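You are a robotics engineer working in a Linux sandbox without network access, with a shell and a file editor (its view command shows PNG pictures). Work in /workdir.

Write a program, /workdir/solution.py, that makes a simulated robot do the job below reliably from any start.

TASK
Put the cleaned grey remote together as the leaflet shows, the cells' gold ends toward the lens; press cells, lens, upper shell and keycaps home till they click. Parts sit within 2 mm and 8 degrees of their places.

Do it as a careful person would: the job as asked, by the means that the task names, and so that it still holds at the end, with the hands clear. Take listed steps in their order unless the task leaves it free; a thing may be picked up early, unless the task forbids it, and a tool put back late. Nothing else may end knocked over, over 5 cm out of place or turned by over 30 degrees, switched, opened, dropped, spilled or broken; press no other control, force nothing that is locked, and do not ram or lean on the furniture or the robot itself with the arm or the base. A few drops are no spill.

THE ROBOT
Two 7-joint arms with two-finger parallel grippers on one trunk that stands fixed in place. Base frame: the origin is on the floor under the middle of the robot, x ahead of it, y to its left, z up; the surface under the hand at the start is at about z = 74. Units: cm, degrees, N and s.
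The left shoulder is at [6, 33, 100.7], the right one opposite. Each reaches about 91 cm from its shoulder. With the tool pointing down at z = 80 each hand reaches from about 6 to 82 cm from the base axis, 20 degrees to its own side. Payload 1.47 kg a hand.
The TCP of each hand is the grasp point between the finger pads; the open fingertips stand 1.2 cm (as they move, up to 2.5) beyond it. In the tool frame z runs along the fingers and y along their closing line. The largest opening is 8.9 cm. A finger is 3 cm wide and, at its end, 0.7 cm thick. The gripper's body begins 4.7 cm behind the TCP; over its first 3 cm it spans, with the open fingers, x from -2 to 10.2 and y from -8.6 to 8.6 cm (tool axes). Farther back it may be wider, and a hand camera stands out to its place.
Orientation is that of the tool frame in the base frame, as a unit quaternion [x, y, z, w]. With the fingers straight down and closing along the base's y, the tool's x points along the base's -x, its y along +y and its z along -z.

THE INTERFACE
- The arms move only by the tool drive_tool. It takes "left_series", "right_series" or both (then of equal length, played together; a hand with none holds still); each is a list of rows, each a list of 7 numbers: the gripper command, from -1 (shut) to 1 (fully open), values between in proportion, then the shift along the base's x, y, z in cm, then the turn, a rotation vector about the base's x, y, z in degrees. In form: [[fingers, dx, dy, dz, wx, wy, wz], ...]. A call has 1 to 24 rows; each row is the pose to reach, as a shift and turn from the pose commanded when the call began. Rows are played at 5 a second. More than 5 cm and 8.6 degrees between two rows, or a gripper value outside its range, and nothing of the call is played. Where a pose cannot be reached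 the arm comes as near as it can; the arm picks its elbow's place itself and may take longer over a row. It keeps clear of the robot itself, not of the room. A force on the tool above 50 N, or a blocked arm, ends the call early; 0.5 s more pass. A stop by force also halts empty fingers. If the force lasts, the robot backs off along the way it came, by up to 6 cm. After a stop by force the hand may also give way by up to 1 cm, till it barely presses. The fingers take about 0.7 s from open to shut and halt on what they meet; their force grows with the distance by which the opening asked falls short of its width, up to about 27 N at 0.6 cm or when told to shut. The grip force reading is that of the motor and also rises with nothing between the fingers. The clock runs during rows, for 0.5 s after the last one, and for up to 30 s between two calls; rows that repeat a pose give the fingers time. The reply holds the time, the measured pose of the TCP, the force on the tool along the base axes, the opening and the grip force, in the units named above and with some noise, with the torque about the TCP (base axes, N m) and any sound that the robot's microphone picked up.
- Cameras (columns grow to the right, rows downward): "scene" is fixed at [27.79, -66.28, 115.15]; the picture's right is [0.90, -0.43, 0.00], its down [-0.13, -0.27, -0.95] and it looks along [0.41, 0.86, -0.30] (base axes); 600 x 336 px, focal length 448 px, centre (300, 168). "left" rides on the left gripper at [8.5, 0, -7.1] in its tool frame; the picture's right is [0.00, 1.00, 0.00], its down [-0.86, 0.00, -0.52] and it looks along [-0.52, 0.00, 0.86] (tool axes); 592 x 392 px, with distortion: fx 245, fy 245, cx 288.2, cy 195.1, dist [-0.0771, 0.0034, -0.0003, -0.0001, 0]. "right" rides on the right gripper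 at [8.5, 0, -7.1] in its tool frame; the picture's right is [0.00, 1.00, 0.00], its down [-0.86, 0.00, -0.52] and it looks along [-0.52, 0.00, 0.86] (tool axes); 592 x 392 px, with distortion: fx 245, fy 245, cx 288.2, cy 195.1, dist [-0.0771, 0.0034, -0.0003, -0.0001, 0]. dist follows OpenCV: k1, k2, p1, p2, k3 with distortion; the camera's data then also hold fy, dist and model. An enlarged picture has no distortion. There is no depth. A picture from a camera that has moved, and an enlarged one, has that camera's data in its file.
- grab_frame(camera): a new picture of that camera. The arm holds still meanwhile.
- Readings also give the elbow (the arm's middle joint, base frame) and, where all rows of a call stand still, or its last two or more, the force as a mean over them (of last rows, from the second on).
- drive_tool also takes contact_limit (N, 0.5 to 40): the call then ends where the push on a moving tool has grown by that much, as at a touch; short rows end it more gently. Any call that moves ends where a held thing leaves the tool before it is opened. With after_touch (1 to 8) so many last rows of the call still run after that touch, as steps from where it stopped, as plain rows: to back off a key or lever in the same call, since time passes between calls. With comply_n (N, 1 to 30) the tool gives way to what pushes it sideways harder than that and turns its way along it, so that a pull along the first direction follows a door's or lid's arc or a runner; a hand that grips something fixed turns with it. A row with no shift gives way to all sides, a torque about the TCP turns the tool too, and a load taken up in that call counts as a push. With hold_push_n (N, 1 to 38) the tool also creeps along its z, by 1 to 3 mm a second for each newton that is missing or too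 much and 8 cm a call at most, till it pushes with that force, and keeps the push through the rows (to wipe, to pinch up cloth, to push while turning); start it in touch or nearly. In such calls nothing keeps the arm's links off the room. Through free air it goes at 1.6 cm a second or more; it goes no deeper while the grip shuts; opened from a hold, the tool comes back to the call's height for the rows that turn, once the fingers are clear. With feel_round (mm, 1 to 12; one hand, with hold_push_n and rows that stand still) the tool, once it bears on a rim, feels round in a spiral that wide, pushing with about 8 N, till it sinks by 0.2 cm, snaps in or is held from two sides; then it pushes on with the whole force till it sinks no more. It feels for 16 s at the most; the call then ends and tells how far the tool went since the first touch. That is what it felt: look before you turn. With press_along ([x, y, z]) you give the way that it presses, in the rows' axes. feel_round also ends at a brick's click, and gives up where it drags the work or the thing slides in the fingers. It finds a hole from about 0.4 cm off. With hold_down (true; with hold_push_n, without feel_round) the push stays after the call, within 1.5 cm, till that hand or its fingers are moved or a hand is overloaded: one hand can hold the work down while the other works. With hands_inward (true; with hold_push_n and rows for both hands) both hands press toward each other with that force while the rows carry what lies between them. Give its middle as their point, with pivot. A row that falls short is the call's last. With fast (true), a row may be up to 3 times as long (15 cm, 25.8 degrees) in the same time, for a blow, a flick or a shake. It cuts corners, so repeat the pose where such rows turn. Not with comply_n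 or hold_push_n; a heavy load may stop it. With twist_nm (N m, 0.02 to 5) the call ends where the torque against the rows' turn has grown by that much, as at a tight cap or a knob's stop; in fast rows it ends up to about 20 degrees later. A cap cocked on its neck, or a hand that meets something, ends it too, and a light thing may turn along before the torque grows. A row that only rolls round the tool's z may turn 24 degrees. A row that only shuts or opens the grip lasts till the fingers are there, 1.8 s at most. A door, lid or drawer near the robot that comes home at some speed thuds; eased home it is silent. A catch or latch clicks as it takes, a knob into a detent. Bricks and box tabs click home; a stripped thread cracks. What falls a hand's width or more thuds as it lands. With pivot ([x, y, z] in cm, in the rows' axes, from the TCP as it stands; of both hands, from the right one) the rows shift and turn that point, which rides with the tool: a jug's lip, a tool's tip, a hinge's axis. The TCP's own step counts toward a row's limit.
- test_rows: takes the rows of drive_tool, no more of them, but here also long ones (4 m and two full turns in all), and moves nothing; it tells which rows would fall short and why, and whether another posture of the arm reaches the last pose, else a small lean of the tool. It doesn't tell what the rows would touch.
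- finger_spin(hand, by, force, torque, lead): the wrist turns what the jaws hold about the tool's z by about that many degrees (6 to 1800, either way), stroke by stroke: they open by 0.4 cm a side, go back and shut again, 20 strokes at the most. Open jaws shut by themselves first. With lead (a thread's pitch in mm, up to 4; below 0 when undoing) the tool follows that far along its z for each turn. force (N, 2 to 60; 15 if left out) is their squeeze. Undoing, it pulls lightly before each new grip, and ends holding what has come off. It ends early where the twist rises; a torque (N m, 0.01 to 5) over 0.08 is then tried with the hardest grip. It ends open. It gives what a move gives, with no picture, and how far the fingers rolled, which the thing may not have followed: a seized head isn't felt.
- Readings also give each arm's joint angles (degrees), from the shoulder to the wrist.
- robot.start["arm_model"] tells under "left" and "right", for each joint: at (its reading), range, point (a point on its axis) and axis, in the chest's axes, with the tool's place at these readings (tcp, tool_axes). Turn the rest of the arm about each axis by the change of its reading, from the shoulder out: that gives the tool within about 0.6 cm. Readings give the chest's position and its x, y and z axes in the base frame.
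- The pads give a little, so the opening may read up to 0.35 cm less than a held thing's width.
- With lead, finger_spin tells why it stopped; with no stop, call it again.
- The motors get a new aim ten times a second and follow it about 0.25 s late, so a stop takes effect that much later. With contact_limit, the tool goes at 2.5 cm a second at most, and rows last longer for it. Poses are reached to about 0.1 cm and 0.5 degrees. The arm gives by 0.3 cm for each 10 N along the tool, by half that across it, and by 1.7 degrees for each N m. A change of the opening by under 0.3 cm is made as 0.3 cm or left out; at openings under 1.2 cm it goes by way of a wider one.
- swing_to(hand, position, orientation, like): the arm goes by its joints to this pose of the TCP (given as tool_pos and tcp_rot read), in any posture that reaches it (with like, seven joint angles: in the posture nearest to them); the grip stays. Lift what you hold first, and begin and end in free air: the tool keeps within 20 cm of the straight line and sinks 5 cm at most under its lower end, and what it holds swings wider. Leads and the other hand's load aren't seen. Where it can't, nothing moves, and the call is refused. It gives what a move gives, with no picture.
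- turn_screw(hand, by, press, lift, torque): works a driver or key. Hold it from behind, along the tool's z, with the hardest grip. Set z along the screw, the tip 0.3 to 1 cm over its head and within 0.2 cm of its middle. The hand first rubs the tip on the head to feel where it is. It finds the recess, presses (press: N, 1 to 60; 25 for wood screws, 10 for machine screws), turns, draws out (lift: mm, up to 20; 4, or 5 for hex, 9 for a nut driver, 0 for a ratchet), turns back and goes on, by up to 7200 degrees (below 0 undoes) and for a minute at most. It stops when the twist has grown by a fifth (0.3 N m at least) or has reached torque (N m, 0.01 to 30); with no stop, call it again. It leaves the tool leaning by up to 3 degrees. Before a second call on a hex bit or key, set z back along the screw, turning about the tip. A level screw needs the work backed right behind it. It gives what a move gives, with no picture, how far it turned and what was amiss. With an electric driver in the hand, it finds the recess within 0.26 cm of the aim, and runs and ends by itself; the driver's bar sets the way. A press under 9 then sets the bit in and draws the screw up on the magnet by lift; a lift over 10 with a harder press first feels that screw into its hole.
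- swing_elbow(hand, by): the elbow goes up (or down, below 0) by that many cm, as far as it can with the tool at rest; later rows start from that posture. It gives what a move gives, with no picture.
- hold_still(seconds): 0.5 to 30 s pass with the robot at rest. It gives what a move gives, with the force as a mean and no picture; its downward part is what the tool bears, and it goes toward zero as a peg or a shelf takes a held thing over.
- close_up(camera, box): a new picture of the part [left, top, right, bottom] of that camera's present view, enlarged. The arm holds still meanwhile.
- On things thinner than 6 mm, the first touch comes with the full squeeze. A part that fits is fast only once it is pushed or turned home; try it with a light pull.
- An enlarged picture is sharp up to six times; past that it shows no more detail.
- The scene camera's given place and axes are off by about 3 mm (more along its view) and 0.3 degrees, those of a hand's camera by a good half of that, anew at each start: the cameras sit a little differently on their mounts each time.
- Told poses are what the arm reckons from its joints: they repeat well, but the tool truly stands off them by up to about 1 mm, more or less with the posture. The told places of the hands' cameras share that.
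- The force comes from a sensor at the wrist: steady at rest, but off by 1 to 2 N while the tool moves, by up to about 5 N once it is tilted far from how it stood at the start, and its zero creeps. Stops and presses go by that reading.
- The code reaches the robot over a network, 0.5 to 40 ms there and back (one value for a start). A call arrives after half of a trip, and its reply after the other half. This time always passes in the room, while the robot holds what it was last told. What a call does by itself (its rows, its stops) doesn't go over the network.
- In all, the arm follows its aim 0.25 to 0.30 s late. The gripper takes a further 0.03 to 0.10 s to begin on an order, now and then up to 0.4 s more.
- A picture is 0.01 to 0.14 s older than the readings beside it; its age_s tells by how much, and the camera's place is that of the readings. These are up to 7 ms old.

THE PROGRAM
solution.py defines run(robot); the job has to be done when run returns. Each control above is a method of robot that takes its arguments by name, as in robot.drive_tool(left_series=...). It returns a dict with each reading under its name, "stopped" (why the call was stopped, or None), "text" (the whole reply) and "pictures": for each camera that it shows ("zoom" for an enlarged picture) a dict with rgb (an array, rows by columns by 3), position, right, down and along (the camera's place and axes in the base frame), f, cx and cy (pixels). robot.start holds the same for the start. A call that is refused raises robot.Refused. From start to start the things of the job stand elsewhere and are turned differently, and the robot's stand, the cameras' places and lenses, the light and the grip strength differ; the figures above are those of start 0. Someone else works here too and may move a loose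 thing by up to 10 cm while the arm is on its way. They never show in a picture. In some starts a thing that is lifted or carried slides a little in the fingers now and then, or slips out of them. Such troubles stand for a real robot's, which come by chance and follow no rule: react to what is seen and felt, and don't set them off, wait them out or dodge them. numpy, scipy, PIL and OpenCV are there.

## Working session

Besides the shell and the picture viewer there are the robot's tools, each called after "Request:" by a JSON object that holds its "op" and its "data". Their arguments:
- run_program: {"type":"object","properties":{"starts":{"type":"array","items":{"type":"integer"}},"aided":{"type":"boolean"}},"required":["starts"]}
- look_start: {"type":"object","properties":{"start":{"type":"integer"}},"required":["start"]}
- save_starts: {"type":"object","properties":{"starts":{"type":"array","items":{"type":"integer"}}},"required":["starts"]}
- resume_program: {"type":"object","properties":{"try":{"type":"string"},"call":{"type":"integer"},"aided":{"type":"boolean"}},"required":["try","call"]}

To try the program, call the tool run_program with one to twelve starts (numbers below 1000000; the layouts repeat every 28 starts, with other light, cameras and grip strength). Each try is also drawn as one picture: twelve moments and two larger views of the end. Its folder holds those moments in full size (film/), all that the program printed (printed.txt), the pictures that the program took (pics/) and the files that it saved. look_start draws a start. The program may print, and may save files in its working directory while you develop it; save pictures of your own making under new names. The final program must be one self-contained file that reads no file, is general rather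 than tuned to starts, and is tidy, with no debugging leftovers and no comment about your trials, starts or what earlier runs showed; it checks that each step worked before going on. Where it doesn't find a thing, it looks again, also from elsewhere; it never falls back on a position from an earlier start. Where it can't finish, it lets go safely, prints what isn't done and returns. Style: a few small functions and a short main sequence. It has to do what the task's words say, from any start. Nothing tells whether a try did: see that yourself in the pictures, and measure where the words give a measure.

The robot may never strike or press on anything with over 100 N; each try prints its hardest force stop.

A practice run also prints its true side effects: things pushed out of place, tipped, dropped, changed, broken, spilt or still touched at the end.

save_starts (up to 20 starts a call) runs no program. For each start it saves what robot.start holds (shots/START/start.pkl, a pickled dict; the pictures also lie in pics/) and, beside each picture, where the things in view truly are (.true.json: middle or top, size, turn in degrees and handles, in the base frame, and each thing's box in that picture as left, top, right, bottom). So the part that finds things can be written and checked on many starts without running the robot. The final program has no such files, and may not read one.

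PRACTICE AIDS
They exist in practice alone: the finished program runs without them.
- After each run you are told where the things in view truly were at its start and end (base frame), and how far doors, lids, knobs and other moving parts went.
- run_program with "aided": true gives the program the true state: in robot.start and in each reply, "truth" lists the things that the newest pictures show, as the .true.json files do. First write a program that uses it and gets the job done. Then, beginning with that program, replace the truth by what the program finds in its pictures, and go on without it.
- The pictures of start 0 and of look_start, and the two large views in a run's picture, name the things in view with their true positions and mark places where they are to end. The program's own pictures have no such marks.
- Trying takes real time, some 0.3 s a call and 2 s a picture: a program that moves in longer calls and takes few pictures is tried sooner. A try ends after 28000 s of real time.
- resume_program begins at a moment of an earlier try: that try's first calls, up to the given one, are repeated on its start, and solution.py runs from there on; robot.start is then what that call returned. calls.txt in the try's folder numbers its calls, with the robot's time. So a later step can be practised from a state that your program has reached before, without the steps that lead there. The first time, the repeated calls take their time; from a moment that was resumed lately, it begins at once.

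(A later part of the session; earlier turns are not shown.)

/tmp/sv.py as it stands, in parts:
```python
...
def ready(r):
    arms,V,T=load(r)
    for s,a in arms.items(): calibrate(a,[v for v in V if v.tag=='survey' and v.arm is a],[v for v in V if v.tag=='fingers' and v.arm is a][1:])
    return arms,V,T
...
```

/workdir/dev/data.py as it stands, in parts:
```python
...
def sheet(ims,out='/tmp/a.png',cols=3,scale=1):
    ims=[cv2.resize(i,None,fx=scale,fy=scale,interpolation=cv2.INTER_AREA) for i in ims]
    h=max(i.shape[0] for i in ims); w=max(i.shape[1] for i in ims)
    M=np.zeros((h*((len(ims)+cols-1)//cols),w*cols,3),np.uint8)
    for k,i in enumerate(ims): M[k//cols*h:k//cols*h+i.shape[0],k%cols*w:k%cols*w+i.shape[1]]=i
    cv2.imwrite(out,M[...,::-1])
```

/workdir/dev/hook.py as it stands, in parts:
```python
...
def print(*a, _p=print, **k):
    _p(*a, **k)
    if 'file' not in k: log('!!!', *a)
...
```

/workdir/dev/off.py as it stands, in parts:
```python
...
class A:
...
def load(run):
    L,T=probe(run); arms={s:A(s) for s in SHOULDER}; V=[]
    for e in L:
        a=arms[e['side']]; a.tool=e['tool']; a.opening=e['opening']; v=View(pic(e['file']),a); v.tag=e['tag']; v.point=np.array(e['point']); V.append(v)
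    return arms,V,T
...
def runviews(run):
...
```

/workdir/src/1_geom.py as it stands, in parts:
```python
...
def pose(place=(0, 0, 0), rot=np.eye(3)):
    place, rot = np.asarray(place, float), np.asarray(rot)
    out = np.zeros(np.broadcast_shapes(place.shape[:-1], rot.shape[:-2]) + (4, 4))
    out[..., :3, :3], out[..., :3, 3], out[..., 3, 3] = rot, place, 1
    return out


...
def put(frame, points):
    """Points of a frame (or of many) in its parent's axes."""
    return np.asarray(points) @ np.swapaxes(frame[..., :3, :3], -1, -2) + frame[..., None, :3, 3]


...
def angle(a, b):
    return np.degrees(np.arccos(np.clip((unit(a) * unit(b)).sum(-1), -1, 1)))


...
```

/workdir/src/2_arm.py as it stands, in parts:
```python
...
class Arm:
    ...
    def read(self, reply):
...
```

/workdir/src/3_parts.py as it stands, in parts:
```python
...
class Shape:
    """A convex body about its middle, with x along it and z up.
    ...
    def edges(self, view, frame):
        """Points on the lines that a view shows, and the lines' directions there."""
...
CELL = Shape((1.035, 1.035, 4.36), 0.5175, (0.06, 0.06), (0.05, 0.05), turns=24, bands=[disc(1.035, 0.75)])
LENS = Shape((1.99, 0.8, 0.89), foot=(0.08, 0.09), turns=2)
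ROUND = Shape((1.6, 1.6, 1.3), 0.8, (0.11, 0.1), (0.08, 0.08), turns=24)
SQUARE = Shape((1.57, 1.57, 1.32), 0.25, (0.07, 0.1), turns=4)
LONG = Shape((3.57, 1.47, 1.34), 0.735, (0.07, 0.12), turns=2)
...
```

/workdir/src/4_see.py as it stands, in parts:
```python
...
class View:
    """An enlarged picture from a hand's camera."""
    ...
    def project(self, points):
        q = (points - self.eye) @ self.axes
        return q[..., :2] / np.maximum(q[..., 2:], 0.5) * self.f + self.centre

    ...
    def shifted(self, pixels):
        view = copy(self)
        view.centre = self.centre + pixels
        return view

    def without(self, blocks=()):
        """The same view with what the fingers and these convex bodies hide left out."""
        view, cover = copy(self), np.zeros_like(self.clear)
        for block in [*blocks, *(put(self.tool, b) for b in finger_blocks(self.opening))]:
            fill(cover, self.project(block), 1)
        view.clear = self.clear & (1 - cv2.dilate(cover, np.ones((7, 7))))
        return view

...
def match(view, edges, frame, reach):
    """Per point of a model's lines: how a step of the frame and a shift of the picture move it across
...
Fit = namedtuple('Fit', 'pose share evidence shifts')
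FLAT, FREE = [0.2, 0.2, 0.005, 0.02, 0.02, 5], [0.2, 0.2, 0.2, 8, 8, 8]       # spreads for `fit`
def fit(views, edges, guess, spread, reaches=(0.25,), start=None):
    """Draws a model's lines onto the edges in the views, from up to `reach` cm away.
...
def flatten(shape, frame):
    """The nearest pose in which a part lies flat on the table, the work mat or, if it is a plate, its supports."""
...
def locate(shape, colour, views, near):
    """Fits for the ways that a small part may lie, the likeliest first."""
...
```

```bash
cd /workdir && cat dev/hook.py dev/off.py lg.py ks.py /tmp/sub.py; ls /tmp/*.py dev; cat /tmp/loc.py
```

```text
# ---- development only
import pickle, time as _time, traceback as _tb
np.set_printoptions(precision=2, suppress=True, linewidth=250)
_S = dict(truth=[], t=0, n=0, k=0)
_LOG = open('dev.log', 'w')
def log(*a):
    print(f"[{_S['n']} {_S['t']:.0f}s]", *a, file=_LOG, flush=True)
def print(*a, _p=print, **k):
    _p(*a, **k)
    if 'file' not in k: log('!!!', *a)
def compare(thing):
    T = [t for t in _S['truth'] if norm(np.array(t['centre']) - thing.pose[:3, 3]) < 3]
    if T:
        t = min(T, key=lambda t: norm(np.array(t['centre']) - thing.pose[:3, 3]))
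        log('   truth', t['name'], t['centre'], 'err', thing.pose[:3, 3] - t['centre'], 'tilt', t['tilt'], round(angle(thing.pose[:3, 2], Z)))
    else: log('   at', thing.pose[:3, 3], 'tilt', round(angle(thing.pose[:3, 2], Z)))
def keep(views, shape, f):
    ims = []
    for v, s in zip(views, f.shifts):
        v = v.shifted(s)
        im = (255 * np.clip(v.rgb / np.percentile(v.rgb, 99.7), 0, 1) ** 0.7).astype(np.uint8)
        im[v.clear == 0] = im[v.clear == 0] * 0.6
        P, _ = shape.edges(v, f.pose)
        for u in v.project(put(f.pose, P)):
            if abs(u).max() < 5000: cv2.circle(im, tuple(np.round(u).astype(int).tolist()), 1, (0, 255, 255), -1)
        ims.append(cv2.resize(im, (592, 392)))
    cv2.imwrite(f"k{_S['n']:04d}.jpg", np.hstack(ims)[..., ::-1])
class _Robot:
    def __init__(s, robot): s._r = robot; s.start = robot.start; s.Refused = robot.Refused
    def __getattr__(s, name):
        def call(**k):
            r = getattr(s._r, name)(**k); _S['n'] += 1; _S['t'] = r.get('time_s', _S['t'])
            if r.get('truth'): _S['truth'] = r['truth']
            if r.get('heard'): log('   heard', r['heard'])
            if r.get('stopped') and 'contact_limit' not in k: log('   STOP', name, r['stopped'])
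            if name == 'close_up':
                a = _S['place'].arms[k['camera']]
                _S.setdefault('pics', []).append(dict(n=_S['n'], side=a.side, tool=a.tool, opening=a.opening, mount=a.mount, gain=a.gain, load=a.load and a.load.grip, truth=r.get('truth')))
            return r
        return call
_init = Workplace.__init__
def _i(self, robot): _init(self, robot); _S['place'] = self
Workplace.__init__ = _i
_run = run
def run(robot):
    t0 = _time.time()
    try: _run(_Robot(robot))
    except Exception: print(_tb.format_exc())
    pickle.dump(_S.get('pics'), open('pics.pkl', 'wb'))
    print('seated', len(_S['place'].seated), 'calls', _S['n'], 'robot s', round(_S['t']), 'real s', round(_time.time() - t0))
def final(place):
    try:
        v = place.look(place.remote[:3, 3] + 2 * Z, 24, 25, 7, [])
        keep([v], UPPER, Fit(place.remote @ pose([0, 0, 1.95]), 0, 0, np.zeros((1, 2))))
        import os; os.rename(f"k{_S['n']:04d}.jpg", 'k9999.jpg')
    except Exception as e: print('final', e)
import sys,glob,time; sys.path.insert(0,'/workdir/dev')
from data import *
for f in sorted(glob.glob('/workdir/src/*.py')): exec(compile(open(f).read(),f,'exec'))
np.set_printoptions(precision=3,suppress=True,linewidth=190)
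class A:
    def __init__(s,side): s.side=side; s.mount=np.zeros(3); s.gain=np.full(3,1/220,np.float32)
def load(run):
    L,T=probe(run); arms={s:A(s) for s in SHOULDER}; V=[]
    for e in L:
        a=arms[e['side']]; a.tool=e['tool']; a.opening=e['opening']; v=View(pic(e['file']),a); v.tag=e['tag']; v.point=np.array(e['point']); V.append(v)
    return arms,V,T
def draw(v,items=(),box=None,scale=1,gam=0.7):
    im=(255*np.clip(v.rgb/np.percentile(v.rgb,99.7),0,1)**gam).astype(np.uint8)
    im[v.clear==0]//=2
    im=cv2.resize(im,None,fx=scale,fy=scale,interpolation=cv2.INTER_CUBIC)
    for edges,fr in items:
        P,_=edges(v,fr)
        for u in (v.project(put(fr,P))+.5)*scale-.5:
            if abs(u).max()<5000: cv2.circle(im,tuple(np.round(u).astype(int).tolist()),0 if scale<2 else 1,(0,255,255),-1)
    if box is not None:
        c=(v.project(box[0])*scale).astype(int); r=box[1]; im=cv2.copyMakeBorder(im,r,r,r,r,0); c=np.clip(c,0,np.array(im.shape[1::-1])-2*r); im=im[c[1]:c[1]+2*r,c[0]:c[0]+2*r]
    return im.copy()
import pickle
def runviews(run):
    run=glob.glob('/workdir/runs/'+run+'*')[0]; P=pickle.load(open(run+'/pics.pkl','rb'))
    fs=sorted(glob.glob(run+'/pics/*_zoom.png'),key=lambda f:int(f.split('/')[-1].split('_')[0]))
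    class L(dict):
        def __missing__(s,n):
            k=[p['n'] for p in P].index(n); p=P[k]; a=A(p['side']); a.tool=p['tool']; a.opening=p['opening']
            last=[q for q in P if q['side']==p['side']][-1]; a.mount=last['mount']; a.gain=last['gain']
            v=View(pic(fs[k]),a); v.grip=p['load']; v.truth=p['truth']; s[n]=v; return v
    V=L(); V.ns=[p['n'] for p in P]; return V
log=compare=keep=lambda *a:None
import sys,glob,re
for run in sorted(sum([glob.glob('/workdir/runs/'+a+'*') for a in sys.argv[1:]],[])):
    L=open(run+'/dev.log').read().split('\n'); print('==',run.split('/')[-1]); prev=''; tries=0
    for l in L:
        b=re.sub(r' \d+s\]',']',l); b=re.sub(r'\s+',' ',b).replace('[ ','['); show=False
        if '!!!' in l or 'STOP' in l or 'absent' in l or 'direct False' in l or 'thud' in l: show=True
        if 'SLID' in l: b=prev; show=True
        m=re.search(r'truth .* err \[(.*)\] tilt (\S+) (\d+)',l)
        if m:
            e=max(abs(float(x)) for x in m[1].split()); n=re.search(r' n (\d)',prev)
            if e>0.2 or ('cell' not in l and abs(float(m[2])-float(m[3]))>4) or (n and int(n[1])>3): show=True; b=re.sub(r'small \w+ \[.*?\]','',prev)+b[b.index(']')+1:].replace(' keycap','')
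        if re.search(r'\] short',l):
            tries+=1; sh.append(l.split()[3])
        if 'PLAN' in l: tries=0; sh=[]; name=' '.join(l.split()[3:5])
        if ('pressed' in l or '] check' in l) and tries>1: show=True; b=b[:b.index(']')+1]+f' {name} shorts '+' '.join(sh)
        if 'spots' in l and len(sys.argv)>1 and int(l[1:l.index(' ')])>60: show=True; b=b[:b.index(']')+1]+' survey'
        if show: print(b[:170])
        prev=re.sub(r'\s+',' ',re.sub(r' \d+s\]',']',l)).replace('[ ','[')
import sys,glob,cv2,numpy as np
run=glob.glob('/workdir/runs/'+sys.argv[1]+'*')[0] if '/' not in sys.argv[1] else sys.argv[1]
cols=int(sys.argv[2]); sc=float(sys.argv[3]); ims=[]
for n in sys.argv[4:]:
    im=cv2.imread(f'{run}/k{int(n):04d}.jpg')
    for k in range(im.shape[1]//592):
        t=im[:,k*592:(k+1)*592].copy(); cv2.putText(t,n,(5,25),0,0.8,(0,255,255),2); ims.append(cv2.resize(t,None,fx=sc,fy=sc,interpolation=cv2.INTER_AREA))
h,w=ims[0].shape[:2]; M=np.zeros((h*((len(ims)+cols-1)//cols),w*cols,3),np.uint8)
for k,i in enumerate(ims): M[k//cols*h:k//cols*h+h,k%cols*w:k%cols*w+w]=i
cv2.imwrite('/tmp/a.png',M)

def sub(p,*pairs):
    p='/workdir/'+p; s=open(p).read()
    for a,b in pairs:
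        assert s.count(a)==1,(p,a,s.count(a)); s=s.replace(a,b)
    open(p,'w').write(s)
/tmp/big.py
/tmp/c.py
/tmp/c1.py
/tmp/c2.py
/tmp/c3.py
/tmp/ch.py
/tmp/f.py
/tmp/geo.py
/tmp/loc.py
/tmp/lw.py
/tmp/s.py
/tmp/sub.py
/tmp/sv.py
/tmp/sv2.py
/tmp/t.py
/tmp/t1.py
/tmp/t2.py
/tmp/z.py

dev:
ba.py
data.py
exp_base.py
hook.py
kin.py
kin0.py
leaf.py
off.py
probe2.py
probe_base.py
t1.py
tri.py
vis.py
__name__='x'; exec(open('/tmp/sv.py').read())
def kind(n):
    if 'cell' in n: return CELL,'gold'
    if 'lens' in n: return LENS,'red'
    w=n.split(); return {'round':ROUND,'square':SQUARE,'long':LONG}[w[0]],w[1]
def cases(pat):
  for r in RUNS:
    arms,V,T=ready(r); C=[v for v in V if v.tag not in('survey','fingers')]
    for a,b in zip(C[::2],C[1::2]):
        if pat not in a.tag or a.tag.split()[-1] in('lower','shell','board','mat'): continue
        t=[t for t in T if t['name']==a.tag and np.allclose(t['centre'],a.point)][0]
        yield r[-2:],t,[v.without() for v in (a,b)]
def tilt(f): return angle(f[:3,2],Z)
if len(sys.argv)>1 and sys.argv[0].endswith('loc.py'):
  ims=[]
  for r,t,vs in cases(sys.argv[1]):
    sh,col=kind(t['name']); t0=time.time(); F=locate(sh,col,vs,np.array(t['centre'])+[.3,-.3,0]); f,q,ev,shf=F[0]; cs=abs(shf).max()
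    oth=[(round(e),round(tilt(g))) for g,_,e,_ in F if angle(g[:3,2],f[:3,2])>30]
    print(r,t['name'][:12],'tilt',t['tilt'],round(tilt(f)),'d',(f[:3,3]-t['centre']).round(2),'ev %.0f q %.2f cs %.2f'%(ev,q,cs),oth[:2],'%.1fs'%(time.time()-t0))
    ims+=[draw(v.shifted(s_),[(sh.edges,f)],(f[:3,3],240 if sh in (CELL,LONG) else 160),1.3 if sh in (CELL,LONG) else 1.5) for v,s_ in zip(vs,shf)]
  sheet(ims[:24],cols=6,scale=320/ims[0].shape[0])
```

```bash
cd /workdir && for r in 84 87 95 97 106 110; do echo == $r; grep -n -A1 "small red \[1.99" runs/019_start$r/dev.log | grep -v '^--' | cut -c1-150 | head -24; done; cat dev/data.py; cat /tmp/sv.py
```

```text
== 84
41:[123 144s] small red [1.99 0.8  0.89] n 2 tilt 180 q 0.55 ev 129 124
42:[125 148s] small red [1.99 0.8  0.89] n 3 tilt 180 q 0.57 ev 212 201
43:[127 154s] small red [1.99 0.8  0.89] n 4 tilt 180 q 0.55 ev 246 243
44:[129 160s] small red [1.99 0.8  0.89] n 5 tilt 180 q 0.54 ev 282 278
45-[129 160s]    truth dark red lens [76.6, -21.9, 74.4] err [-0.01  0.07  0.05] tilt 0 180
51:[151 204s] small red [1.99 0.8  0.89] n 2 tilt 90 q 0.66 ev 150 125
52:[153 209s] small red [1.99 0.8  0.89] n 3 tilt 90 q 0.70 ev 247 208
53-[153 209s]    truth dark red lens [48.9, 11.8, 74.4] err [-0.1  0.1 -0. ] tilt 90 90
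59:[178 244s] small red [1.99 0.8  0.89] n 2 tilt 180 q 0.53 ev 116 115
60:[180 251s] small red [1.99 0.8  0.89] n 3 tilt 0 q 0.66 ev 185 171
61:[182 257s] small red [1.99 0.8  0.89] n 4 tilt 0 q 0.67 ev 246 212
62-[182 257s]    truth dark red lens [46.2, 12.2, 74.4] err [-0.    0.07  0.04] tilt 0 0
== 87
59:[152 172s] small red [1.99 0.8  0.89] n 2 tilt 179 q 0.70 ev 185 140
60-[152 172s]    truth dark red lens [64.4, -17.9, 74.4] err [0.01 0.   0.04] tilt 180 180
66:[174 209s] small red [1.99 0.8  0.89] n 2 tilt 90 q 0.64 ev 145 128
67:[176 212s] small red [1.99 0.8  0.89] n 3 tilt 90 q 0.61 ev 191 167
68:[178 217s] small red [1.99 0.8  0.89] n 4 tilt 90 q 0.62 ev 262 225
69-[178 217s]    truth dark red lens [39.9, 17.7, 74.4] err [-0.08 -0.03 -0.  ] tilt 90 90
75:[201 253s] small red [1.99 0.8  0.89] n 2 tilt 179 q 0.61 ev 145 115
76-[201 253s]    truth dark red lens [39.8, 20.7, 74.4] err [0.02 0.13 0.05] tilt 0 180
82:[228 293s] small red [1.99 0.8  0.89] n 2 tilt 90 q 0.68 ev 142 112
83-[228 293s]    truth dark red lens [40.0, 20.8, 74.4] err [-0.09  0.04 -0.  ] tilt 90 90
89:[251 329s] small red [1.99 0.8  0.89] n 2 tilt 1 q 0.75 ev 134 128
90:[253 334s] small red [1.99 0.8  0.89] n 3 tilt 90 q 0.63 ev 192 186
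91:[255 338s] small red [1.99 0.8  0.89] n 4 tilt 0 q 0.71 ev 242 237
92:[257 345s] small red [1.99 0.8  0.89] n 5 tilt 0 q 0.68 ev 294 285
93-[257 345s]    truth dark red lens [40.2, 15.3, 74.4] err [-0.03 -0.01  0.05] tilt 0 0
103:[283 387s] small red [1.99 0.8  0.89] n 2 tilt 180 q 0.58 ev 137 132
104:[285 393s] small red [1.99 0.8  0.89] n 3 tilt 180 q 0.54 ev 175 165
105:[287 399s] small red [1.99 0.8  0.89] n 4 tilt 90 q 0.58 ev 234 226
106:[289 406s] small red [1.99 0.8  0.89] n 5 tilt 90 q 0.61 ev 310 295
107-[289 406s]    truth dark red lens [40.1, 12.0, 74.4] err [ 0.06 -0.03  0.  ] tilt 0 90
113:[311 445s] small red [1.99 0.8  0.89] n 2 tilt 90 q 0.73 ev 180 165
114:[313 448s] small red [1.99 0.8  0.89] n 3 tilt 90 q 0.71 ev 250 199
115-[313 448s]    truth dark red lens [39.8, -14.8, 74.4] err [0.13 0.03 0.  ] tilt 90 90
121:[339 489s] small red [1.99 0.8  0.89] n 2 tilt 2 q 0.71 ev 121 110
== 95
== 97
39:[115 131s] small red [1.99 0.8  0.89] n 2 tilt 50 q 0.78 ev 125 106
40:[117 136s] small red [1.99 0.8  0.89] n 3 tilt 47 q 0.72 ev 193 151
41-[117 136s]    truth dark red lens [63.5, -36.5, 75.0] err [-0.05  0.05 -0.12] tilt 47 47
47:[135 169s] small red [1.99 0.8  0.89] n 2 tilt 180 q 0.61 ev 155 151
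48:[137 174s] small red [1.99 0.8  0.89] n 3 tilt 180 q 0.57 ev 197 186
49:[139 178s] small red [1.99 0.8  0.89] n 4 tilt 180 q 0.58 ev 269 265
50:[141 185s] small red [1.99 0.8  0.89] n 5 tilt 180 q 0.56 ev 307 292
51-[141 185s]    truth dark red lens [49.2, -39.1, 74.4] err [-0.1   0.04  0.05] tilt 0 180
57:[162 227s] small red [1.99 0.8  0.89] n 2 tilt 90 q 0.70 ev 171 157
58:[164 232s] small red [1.99 0.8  0.89] n 3 tilt 90 q 0.68 ev 234 188
59-[164 232s]    truth dark red lens [49.0, -39.1, 74.4] err [-0.04  0.02  0.  ] tilt 90 90
65:[187 278s] small red [1.99 0.8  0.89] n 2 tilt 3 q 0.68 ev 129 111
66:[189 282s] small red [1.99 0.8  0.89] n 3 tilt 3 q 0.70 ev 181 176
67:[191 287s] small red [1.99 0.8  0.89] n 4 tilt 180 q 0.54 ev 232 228
68:[193 292s] small red [1.99 0.8  0.89] n 5 tilt 0 q 0.65 ev 307 293
69-[193 292s]    truth dark red lens [49.0, -39.1, 74.4] err [-0.    0.02  0.05] tilt 0 0
== 106
41:[114 128s] small red [1.99 0.8  0.89] n 2 tilt 180 q 0.54 ev 122 112
42:[116 132s] small red [1.99 0.8  0.89] n 3 tilt 1 q 0.68 ev 168 165
43:[118 137s] small red [1.99 0.8  0.89] n 4 tilt 90 q 0.57 ev 228 225
44:[120 143s] small red [1.99 0.8  0.89] n 5 tilt 180 q 0.55 ev 299 273
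45-[120 143s]    truth dark red lens [71.1, -35.7, 75.3] err [-0.05  0.02  0.04] tilt 0 180
51:[143 184s] small red [1.99 0.8  0.89] n 2 tilt 90 q 0.64 ev 149 138
52:[145 188s] small red [1.99 0.8  0.89] n 3 tilt 90 q 0.67 ev 235 167
53-[145 188s]    truth dark red lens [42.9, -9.0, 74.4] err [-0.1  -0.04 -0.  ] tilt 90 90
67:[180 244s] small red [1.99 0.8  0.89] n 2 tilt 180 q 0.53 ev 125 112
68:[182 249s] small red [1.99 0.8  0.89] n 3 tilt 180 q 0.54 ev 190 153
69:[184 255s] small red [1.99 0.8  0.89] n 4 tilt 180 q 0.53 ev 241 212
70:[186 261s] small red [1.99 0.8  0.89] n 5 tilt 180 q 0.53 ev 298 279
71-[186 261s]    truth dark red lens [43.0, 14.7, 74.4] err [-0.16  0.01  0.04] tilt 0 180
== 110
40:[115 131s] small red [1.99 0.8  0.89] n 2 tilt 179 q 0.57 ev 124 101
41:[117 135s] small red [1.99 0.8  0.89] n 3 tilt 179 q 0.54 ev 159 150
42:[119 141s] small red [1.99 0.8  0.89] n 4 tilt 180 q 0.55 ev 255 226
43-[119 141s]    truth dark red lens [58.1, -24.2, 75.3] err [-0.05 -0.07  0.05] tilt 0 180
49:[141 178s] small red [1.99 0.8  0.89] n 2 tilt 90 q 0.61 ev 133 104
50-[141 178s]    truth dark red lens [39.8, 17.9, 74.4] err [ 0.04 -0.14 -0.  ] tilt 90 90
56:[164 213s] small red [1.99 0.8  0.89] n 2 tilt 88 q 0.63 ev 120 119
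57:[168 220s] small red [1.99 0.8  0.89] n 3 tilt 0 q 0.62 ev 165 149
58:[172 228s] small red [1.99 0.8  0.89] n 4 tilt 0 q 0.61 ev 210 188
59:[174 236s] small red [1.99 0.8  0.89] n 5 tilt 0 q 0.60 ev 254 244
60-[174 236s]    truth dark red lens [40.2, 15.3, 74.4] err [-0.05 -0.03  0.04] tilt 0 0
import json,glob,cv2,numpy as np
def pic(f):
    d=json.load(open(f[:-4]+'.json')); d['rgb']=cv2.imread(f)[...,::-1].copy(); return d
def probe(run):
    L=json.load(open(run+'/log.json')); fs=sorted(glob.glob(run+'/pics/*_zoom.png'),key=lambda f:int(f.split('/')[-1].split('_')[0]))
    for e,f in zip(L['log'],fs): e['file']=f; e['tool']=np.array(e['tool'])
    return L['log'],L['truth']
RUNS=sorted(glob.glob('/workdir/runs/01[56]_*'))
def sheet(ims,out='/tmp/a.png',cols=3,scale=1):
    ims=[cv2.resize(i,None,fx=scale,fy=scale,interpolation=cv2.INTER_AREA) for i in ims]
    h=max(i.shape[0] for i in ims); w=max(i.shape[1] for i in ims)
    M=np.zeros((h*((len(ims)+cols-1)//cols),w*cols,3),np.uint8)
    for k,i in enumerate(ims): M[k//cols*h:k//cols*h+i.shape[0],k%cols*w:k%cols*w+i.shape[1]]=i
    cv2.imwrite(out,M[...,::-1])
exec(open('/workdir/dev/off.py').read())
def calibrate(arm,survey,fingers):
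    offs=[put(inv(v.tool),[fit([v],finger_edges,v.tool,[.3,.3,.3,.01,.01,.01],(0.45,))[0][:3,3]])[0] for v in fingers]
    arm.mount=-np.median(offs,0)
    teal=np.vstack([v.rgb[v.mask('teal')] for v in survey])
    arm.gain=(TEAL/np.median(teal,0)).astype(np.float32)
def ready(r):
    arms,V,T=load(r)
    for s,a in arms.items(): calibrate(a,[v for v in V if v.tag=='survey' and v.arm is a],[v for v in V if v.tag=='fingers' and v.arm is a][1:])
    return arms,V,T
PAL=dict(teal=(0,90,100),wood=(110,70,30),blue=(0,0,255),green=(0,255,0),red=(255,0,0),orange=(255,140,0),yellow=(255,255,0),gold=(255,200,150),white=(255,255,255),black=(0,0,0))
def labels(v):
    im=np.full(v.rgb.shape,(255,0,255),np.uint8)
    for k,c in PAL.items(): im[v.mask(k)]=c
    return im
if __name__=='__main__':
  ims=[]
  for r in [RUNS[i] for i in (1,4,6,7,10)]:
    arms,V,T=ready(r); S=[v for v in V if v.tag=='survey']
    ims+=[labels(S[i]) for i in (0,2,3,4,5)]
  sheet(ims,cols=5,scale=0.66)
```

```bash
cd /workdir && cat > /tmp/l1.py <<'E'
exec(open('/workdir/dev/off.py').read())
def crop(v,c,r=1.35,out=400):
    u=v.project(np.array(c)); s=v.f/norm(v.eye-c); k=out/(2*r*s)
    M=np.array([[k,0,out/2-k*u[0]],[0,k,out/2-k*u[1]]])
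    im=cv2.warpAffine(v.rgb,M,(out,out),flags=cv2.INTER_CUBIC)
    return (255*np.clip(im/np.percentile(im,99.5),0,1)**0.6).astype(np.uint8)
if __name__=='__main__':
  ims=[]
  for run,ns,c in [('019_start110',(113,115,117,119),[58.1,-24.2,75.3]),('019_start106',(178,180,182,184),[43,14.7,74.4]),('019_start87',(150,152),[64.4,-17.9,74.4]),('019_start84',(149,151),[48.9,11.8,74.4])]:
    V=runviews(run)
    for n in ns: ims.append(crop(V[n],c))
  sheet(ims,cols=4)
E
python3 /tmp/l1.py
```

```text
(no output)
```

View /tmp/a.png

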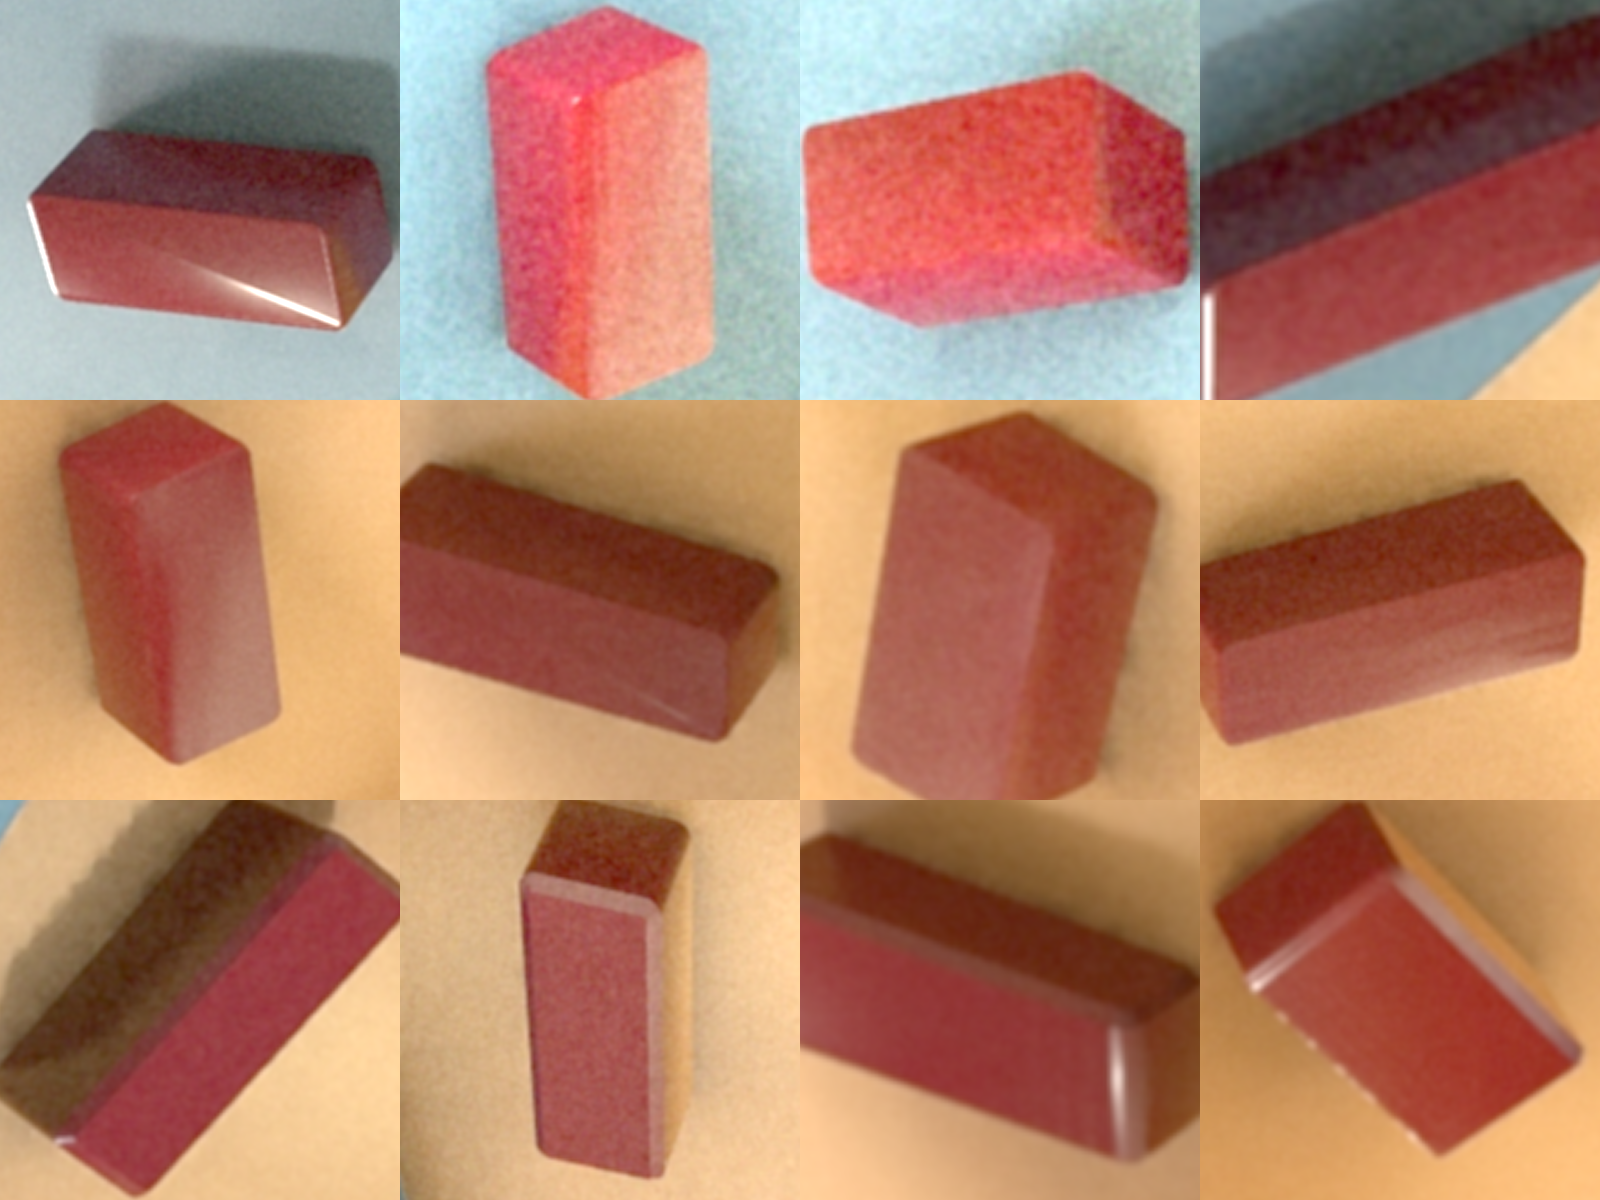

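```bash
cd /workdir && cat > dev/sets.py <<'E'
exec(open('/tmp/sv.py').read().split("if __name__")[0])
import re
def examined(run,pat):
    """(tag, truth, views) of each examine_small in a run whose truth name has pat"""
    d=glob.glob('/workdir/runs/'+run+'*')[0]; V=runviews(run); ns=[]; 
    for l in open(d+'/dev.log'):
        m=re.match(r'\[(\d+) .*small .* n (\d)',l)
        if m: last=(int(m[1]),int(m[2]))
        m=re.match(r'\[(\d+) \S+\s+truth (.*?) (\[.*?\]) err.* tilt (\S+) ',l)
        if m and pat in m[2] and 'last' in dir() and last[0]==int(m[1]):
            k=V.ns.index(last[0]); vs=[V[n].without() for n in V.ns[k-last[1]+1:k+1]]
            yield f'{run[9:]}:{last[0]}',dict(name=m[2],centre=np.array(eval(m[3])),tilt=float(m[4])),vs
def probed(pat):
  for r in RUNS:
    arms,V,T=ready(r); C=[v for v in V if v.tag not in('survey','fingers')]
    for a,b in zip(C[::2],C[1::2]):
        if pat not in a.tag or a.tag.split()[-1] in('lower','shell','board','mat'): continue
        t=[t for t in T if t['name']==a.tag and np.allclose(t['centre'],a.point)][0]
        yield 'p'+r.split('start')[-1],dict(name=t['name'],centre=np.array(t['centre']),tilt=t['tilt']),[v.without() for v in (a,b)]
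def kind(n):
    if 'cell' in n: return CELL,'gold'
    if 'lens' in n: return LENS,'red'
    w=n.split(); return {'round':ROUND,'square':SQUARE,'long':LONG}[w[0]],w[1]
def tilt(f): return angle(f[:3,2],Z)
def allruns(*pre): return [r.split('/')[-1] for p in pre for r in sorted(glob.glob('/workdir/runs/'+p+'*'))]
E
cat > /tmp/l2.py <<'E'
exec(open('/workdir/dev/sets.py').read())
D=[c for r in allruns('018','019') for c in examined(r,'lens')]+list(probed('lens'))
out=[]
for tag,t,vs in D:
    F=locate(LENS,'red',vs,t['centre']+[.1,.1,0])
    good=[f for f in F if abs(tilt(f.pose)-t['tilt'])<12]
    print(tag,len(vs),t['tilt'],round(tilt(F[0].pose)),[ (round(tilt(f.pose)),round(f.evidence)) for f in F[:4]], bool(good))
    if good: out.append((tag,t,vs,good[0]))
pickle.dump([(tag,t,[v.__dict__|{'arm':v.arm.__dict__} for v in vs],tuple(f)) for tag,t,vs,f in out],open('/tmp/lens.pkl','wb'))
E
time python3 /tmp/l2.py
```

```text
5:421 5 0.0 0 [(0, 309), (0, 309), (90, 291), (90, 291)] True
106:120 5 0.0 180 [(180, 298), (180, 298), (1, 273), (0, 273)] True
106:145 3 90.0 90 [(90, 235), (90, 220), (91, 204), (91, 204)] True
106:186 5 0.0 180 [(180, 297), (180, 297), (1, 279), (1, 279)] True
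110:119 4 0.0 179 [(179, 249), (179, 249), (179, 249), (180, 246)] True
110:141 2 90.0 90 [(90, 133), (90, 133), (90, 125), (90, 119)] True
110:174 5 0.0 0 [(0, 254), (0, 253), (180, 245), (180, 245)] True
84:129 5 0.0 90 [(90, 285), (180, 281), (180, 280), (0, 277)] True
84:153 3 90.0 90 [(90, 247), (90, 246), (90, 222), (90, 221)] True
84:182 4 0.0 0 [(0, 246), (0, 245), (180, 212), (180, 212)] True
87:152 2 180.0 180 [(180, 176), (180, 176), (0, 140), (0, 140)] True
87:178 4 90.0 90 [(90, 262), (90, 262), (91, 239), (91, 239)] True
87:201 2 0.0 179 [(179, 144), (179, 144), (179, 144), (180, 117)] True
87:228 2 90.0 90 [(90, 142), (90, 142), (90, 112), (90, 112)] True
87:257 5 0.0 0 [(0, 294), (0, 294), (90, 285), (90, 285)] True
87:289 5 0.0 90 [(90, 310), (90, 310), (0, 295), (89, 295)] True
87:313 3 90.0 90 [(90, 250), (90, 250), (91, 221), (91, 220)] True
87:345 5 0.0 0 [(0, 348), (0, 347), (180, 297), (180, 296)] True
87:374 5 0.0 90 [(90, 280), (90, 280), (0, 271), (0, 271)] True
87:400 2 90.0 178 [(178, 187), (178, 186), (178, 186), (90, 156)] True
97:117 3 47.0 47 [(47, 193), (47, 193), (47, 193), (91, 151)] True
97:141 5 0.0 180 [(180, 305), (180, 303), (0, 294), (0, 293)] True
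97:164 3 90.0 90 [(90, 234), (90, 234), (180, 189), (180, 188)] True
97:193 5 0.0 0 [(0, 307), (0, 306), (90, 291), (2, 282)] True
p30 2 0 178 [(178, 153), (178, 153), (0, 140), (0, 140)] True
p31 2 180 180 [(180, 165), (180, 164), (0, 119), (90, 113)] True
p36 2 0 0 [(0, 124), (0, 124), (180, 123), (180, 122)] True
p38 2 0 0 [(0, 135), (0, 135), (0, 135), (0, 133)] True
p39 2 90 90 [(90, 109), (90, 67), (90, 66), (91, 55)] True
p41 2 48 49 [(49, 120), (49, 120), (49, 120), (130, 110)] True
p43 2 90 48 [(48, 27), (129, 26), (132, 20), (131, 18)] False
p45 2 51 51 [(51, 125), (51, 124), (56, 43), (83, 35)] True
p46 2 90 88 [(88, 120), (89, 114), (90, 109), (90, 109)] True
p49 2 47 48 [(48, 118), (48, 118), (48, 118), (132, 112)] True
p51 2 90 90 [(90, 155), (90, 153), (0, 138), (0, 138)] True
p54 2 0 1 [(1, 124), (1, 124), (1, 124), (0, 124)] True
p56 2 0 0 [(0, 142), (0, 142), (1, 135), (1, 134)] True
real	1m24.682s
user	1m23.201s
sys	0m1.219s
```

```bash
cd /workdir && cat > /tmp/l3.py <<'E'
exec(open('/workdir/dev/off.py').read())
def unpack(fn):
    D=[]
    for tag,t,vs,f in pickle.load(open(fn,'rb')):
        V=[]
        for d in vs:
            v=View.__new__(View); v.__dict__.update(d); a=A('left'); a.__dict__.update(d['arm']); v.arm=a; V.append(v)
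        D.append((tag,t,V,Fit(*f)))
    return D
def tilt(f): return angle(f[:3,2],Z)
def mk(p): return Shape(p[:3],p[3],(p[4],p[5]),turns=2)
def refit(sh,vs,fr,flat,reach=(0.1,)):
    return fit(vs,sh.edges,*((flatten(sh,fr),FLAT) if flat else (fr,FREE)),reach)
if __name__=='__main__':
  D=unpack('/tmp/lens.pkl'); D=[d for d in D if d[1]['tilt'] in (0,90,180)][::2]
  def total(p):
    sh=mk(p); return np.mean([refit(sh,vs[:3],f.pose,True).share for tag,t,vs,f in D])
  p=np.array([1.99,.8,.89,.08,.08,.09]); best=total(p); print(best,total([1.99,.8,.89,0,.08,.09]))
  for st in (0.02,0.01):
    for i in range(6):
      for s in (1,-1):
        while True:
          q=p.copy(); q[i]+=s*st*(2 if i==3 else 1); v=total(q)
          if v>best: best,p=v,q
          else: break
    print(p,best,flush=True)
E
time python3 /tmp/l3.py
```

```text
0.6508135484385202 0.5955707473594984
[1.97 0.8  0.89 0.08 0.06 0.07] 0.6667575311309646
[1.98 0.79 0.88 0.08 0.06 0.07] 0.7024382411761082
real	0m15.001s
user	0m14.988s
sys	0m0.188s
```

```bash
cd /workdir && cat > /tmp/l4.py <<'E'
__name__='x'; exec(open('/tmp/l3.py').read())
from scipy.optimize import minimize
D=unpack('/tmp/lens.pkl'); D=[d for d in D if d[1]['tilt'] in (0,90,180)]
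for sel in ([0],[90,180]):
  E=[d for d in D if d[1]['tilt'] in sel][:14]
  def total(p):
    sh=mk(p); return -np.mean([fit(vs[:3],sh.edges,flatten(sh,f.pose),FLAT,(0.08,)).share for tag,t,vs,f in E])
  p=np.array([1.98,.79,.88,.08,.06,.07])
  r=minimize(total,p,method='Nelder-Mead',options=dict(initial_simplex=np.vstack([p,p+np.diag([-.015,-.015,-.015,.04,.02,.02])]),maxfev=90))
  print(sel,r.x,r.fun,flush=True)
E
time python3 /tmp/l4.py
```

```text
[0] [1.981 0.776 0.897 0.08  0.079 0.061] -0.6891071132201425
[90, 180] [1.985 0.797 0.87  0.098 0.069 0.073] -0.6644857348523726
real	1m7.205s
user	1m7.158s
sys	0m0.164s
```

```bash
cd /workdir && cat > /tmp/l5.py <<'E'
__name__='x'; exec(open('/tmp/l3.py').read())
def crop(v,sh,fr,r=1.3,out=400,dots=True):
    c=fr[:3,3]; u=v.project(c); s=v.f/norm(v.eye-c); k=out/(2*r*s)
    M=np.array([[k,0,out/2-k*u[0]],[0,k,out/2-k*u[1]]])
    im=cv2.warpAffine(v.rgb,M,(out,out),flags=cv2.INTER_CUBIC)
    im=(255*np.clip(im/np.percentile(im,99.5),0,1)**0.6).astype(np.uint8)
    P,_=sh.edges(v,fr)
    if dots:
      for q in (v.project(put(fr,P))-u)*k+out/2: cv2.circle(im,tuple(np.round(q).astype(int).tolist()),1,(0,255,255),-1)
    return im
if len(sys.argv)>1:
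  D={d[0]:d for d in unpack('/tmp/lens.pkl')}; sh=mk([1.98,.79,.885,.09,.07,.07]); ims=[]
  for tag in sys.argv[1:]:
    _,t,vs,f=D[tag]; g=fit(vs,sh.edges,flatten(sh,f.pose),FLAT,(0.1,)); print(tag,g.share,g.shifts.ravel(),[round(v.f/norm(v.eye-g.pose[:3,3])) for v in vs],[round(v.grain,1) for v in vs])
    ims+=[crop(v.shifted(s),sh,g.pose) for v,s in zip(vs[:4],g.shifts)]
  sheet(ims,cols=4)
E
python3 /tmp/l5.py 106:186 87:289 87:178
```

```text
106:186 0.6796734041742438 [-2.73   1.667  1.433 -2.353  0.602 -2.581 -2.892 -4.088 -2.565 -0.592] [63, 51, 42, 57, 51] [np.float32(1.6), np.float32(1.6), np.float32(1.8), np.float32(1.6), np.float32(1.6)]
87:289 0.7257619247159359 [-2.189  2.892 -1.252 -2.406 -3.707  1.765 -2.487 -1.577 -1.54   1.892] [66, 48, 62, 51, 65] [np.float32(2.4), np.float32(2.4), np.float32(2.5), np.float32(2.5), np.float32(2.3)]
87:178 0.684794363475717 [ 1.902  4.186  1.272  1.428 -3.999 -0.568 -1.522 -0.519] [47, 59, 35, 43] [np.float32(2.4), np.float32(2.4), np.float32(2.4), np.float32(2.5)]
```

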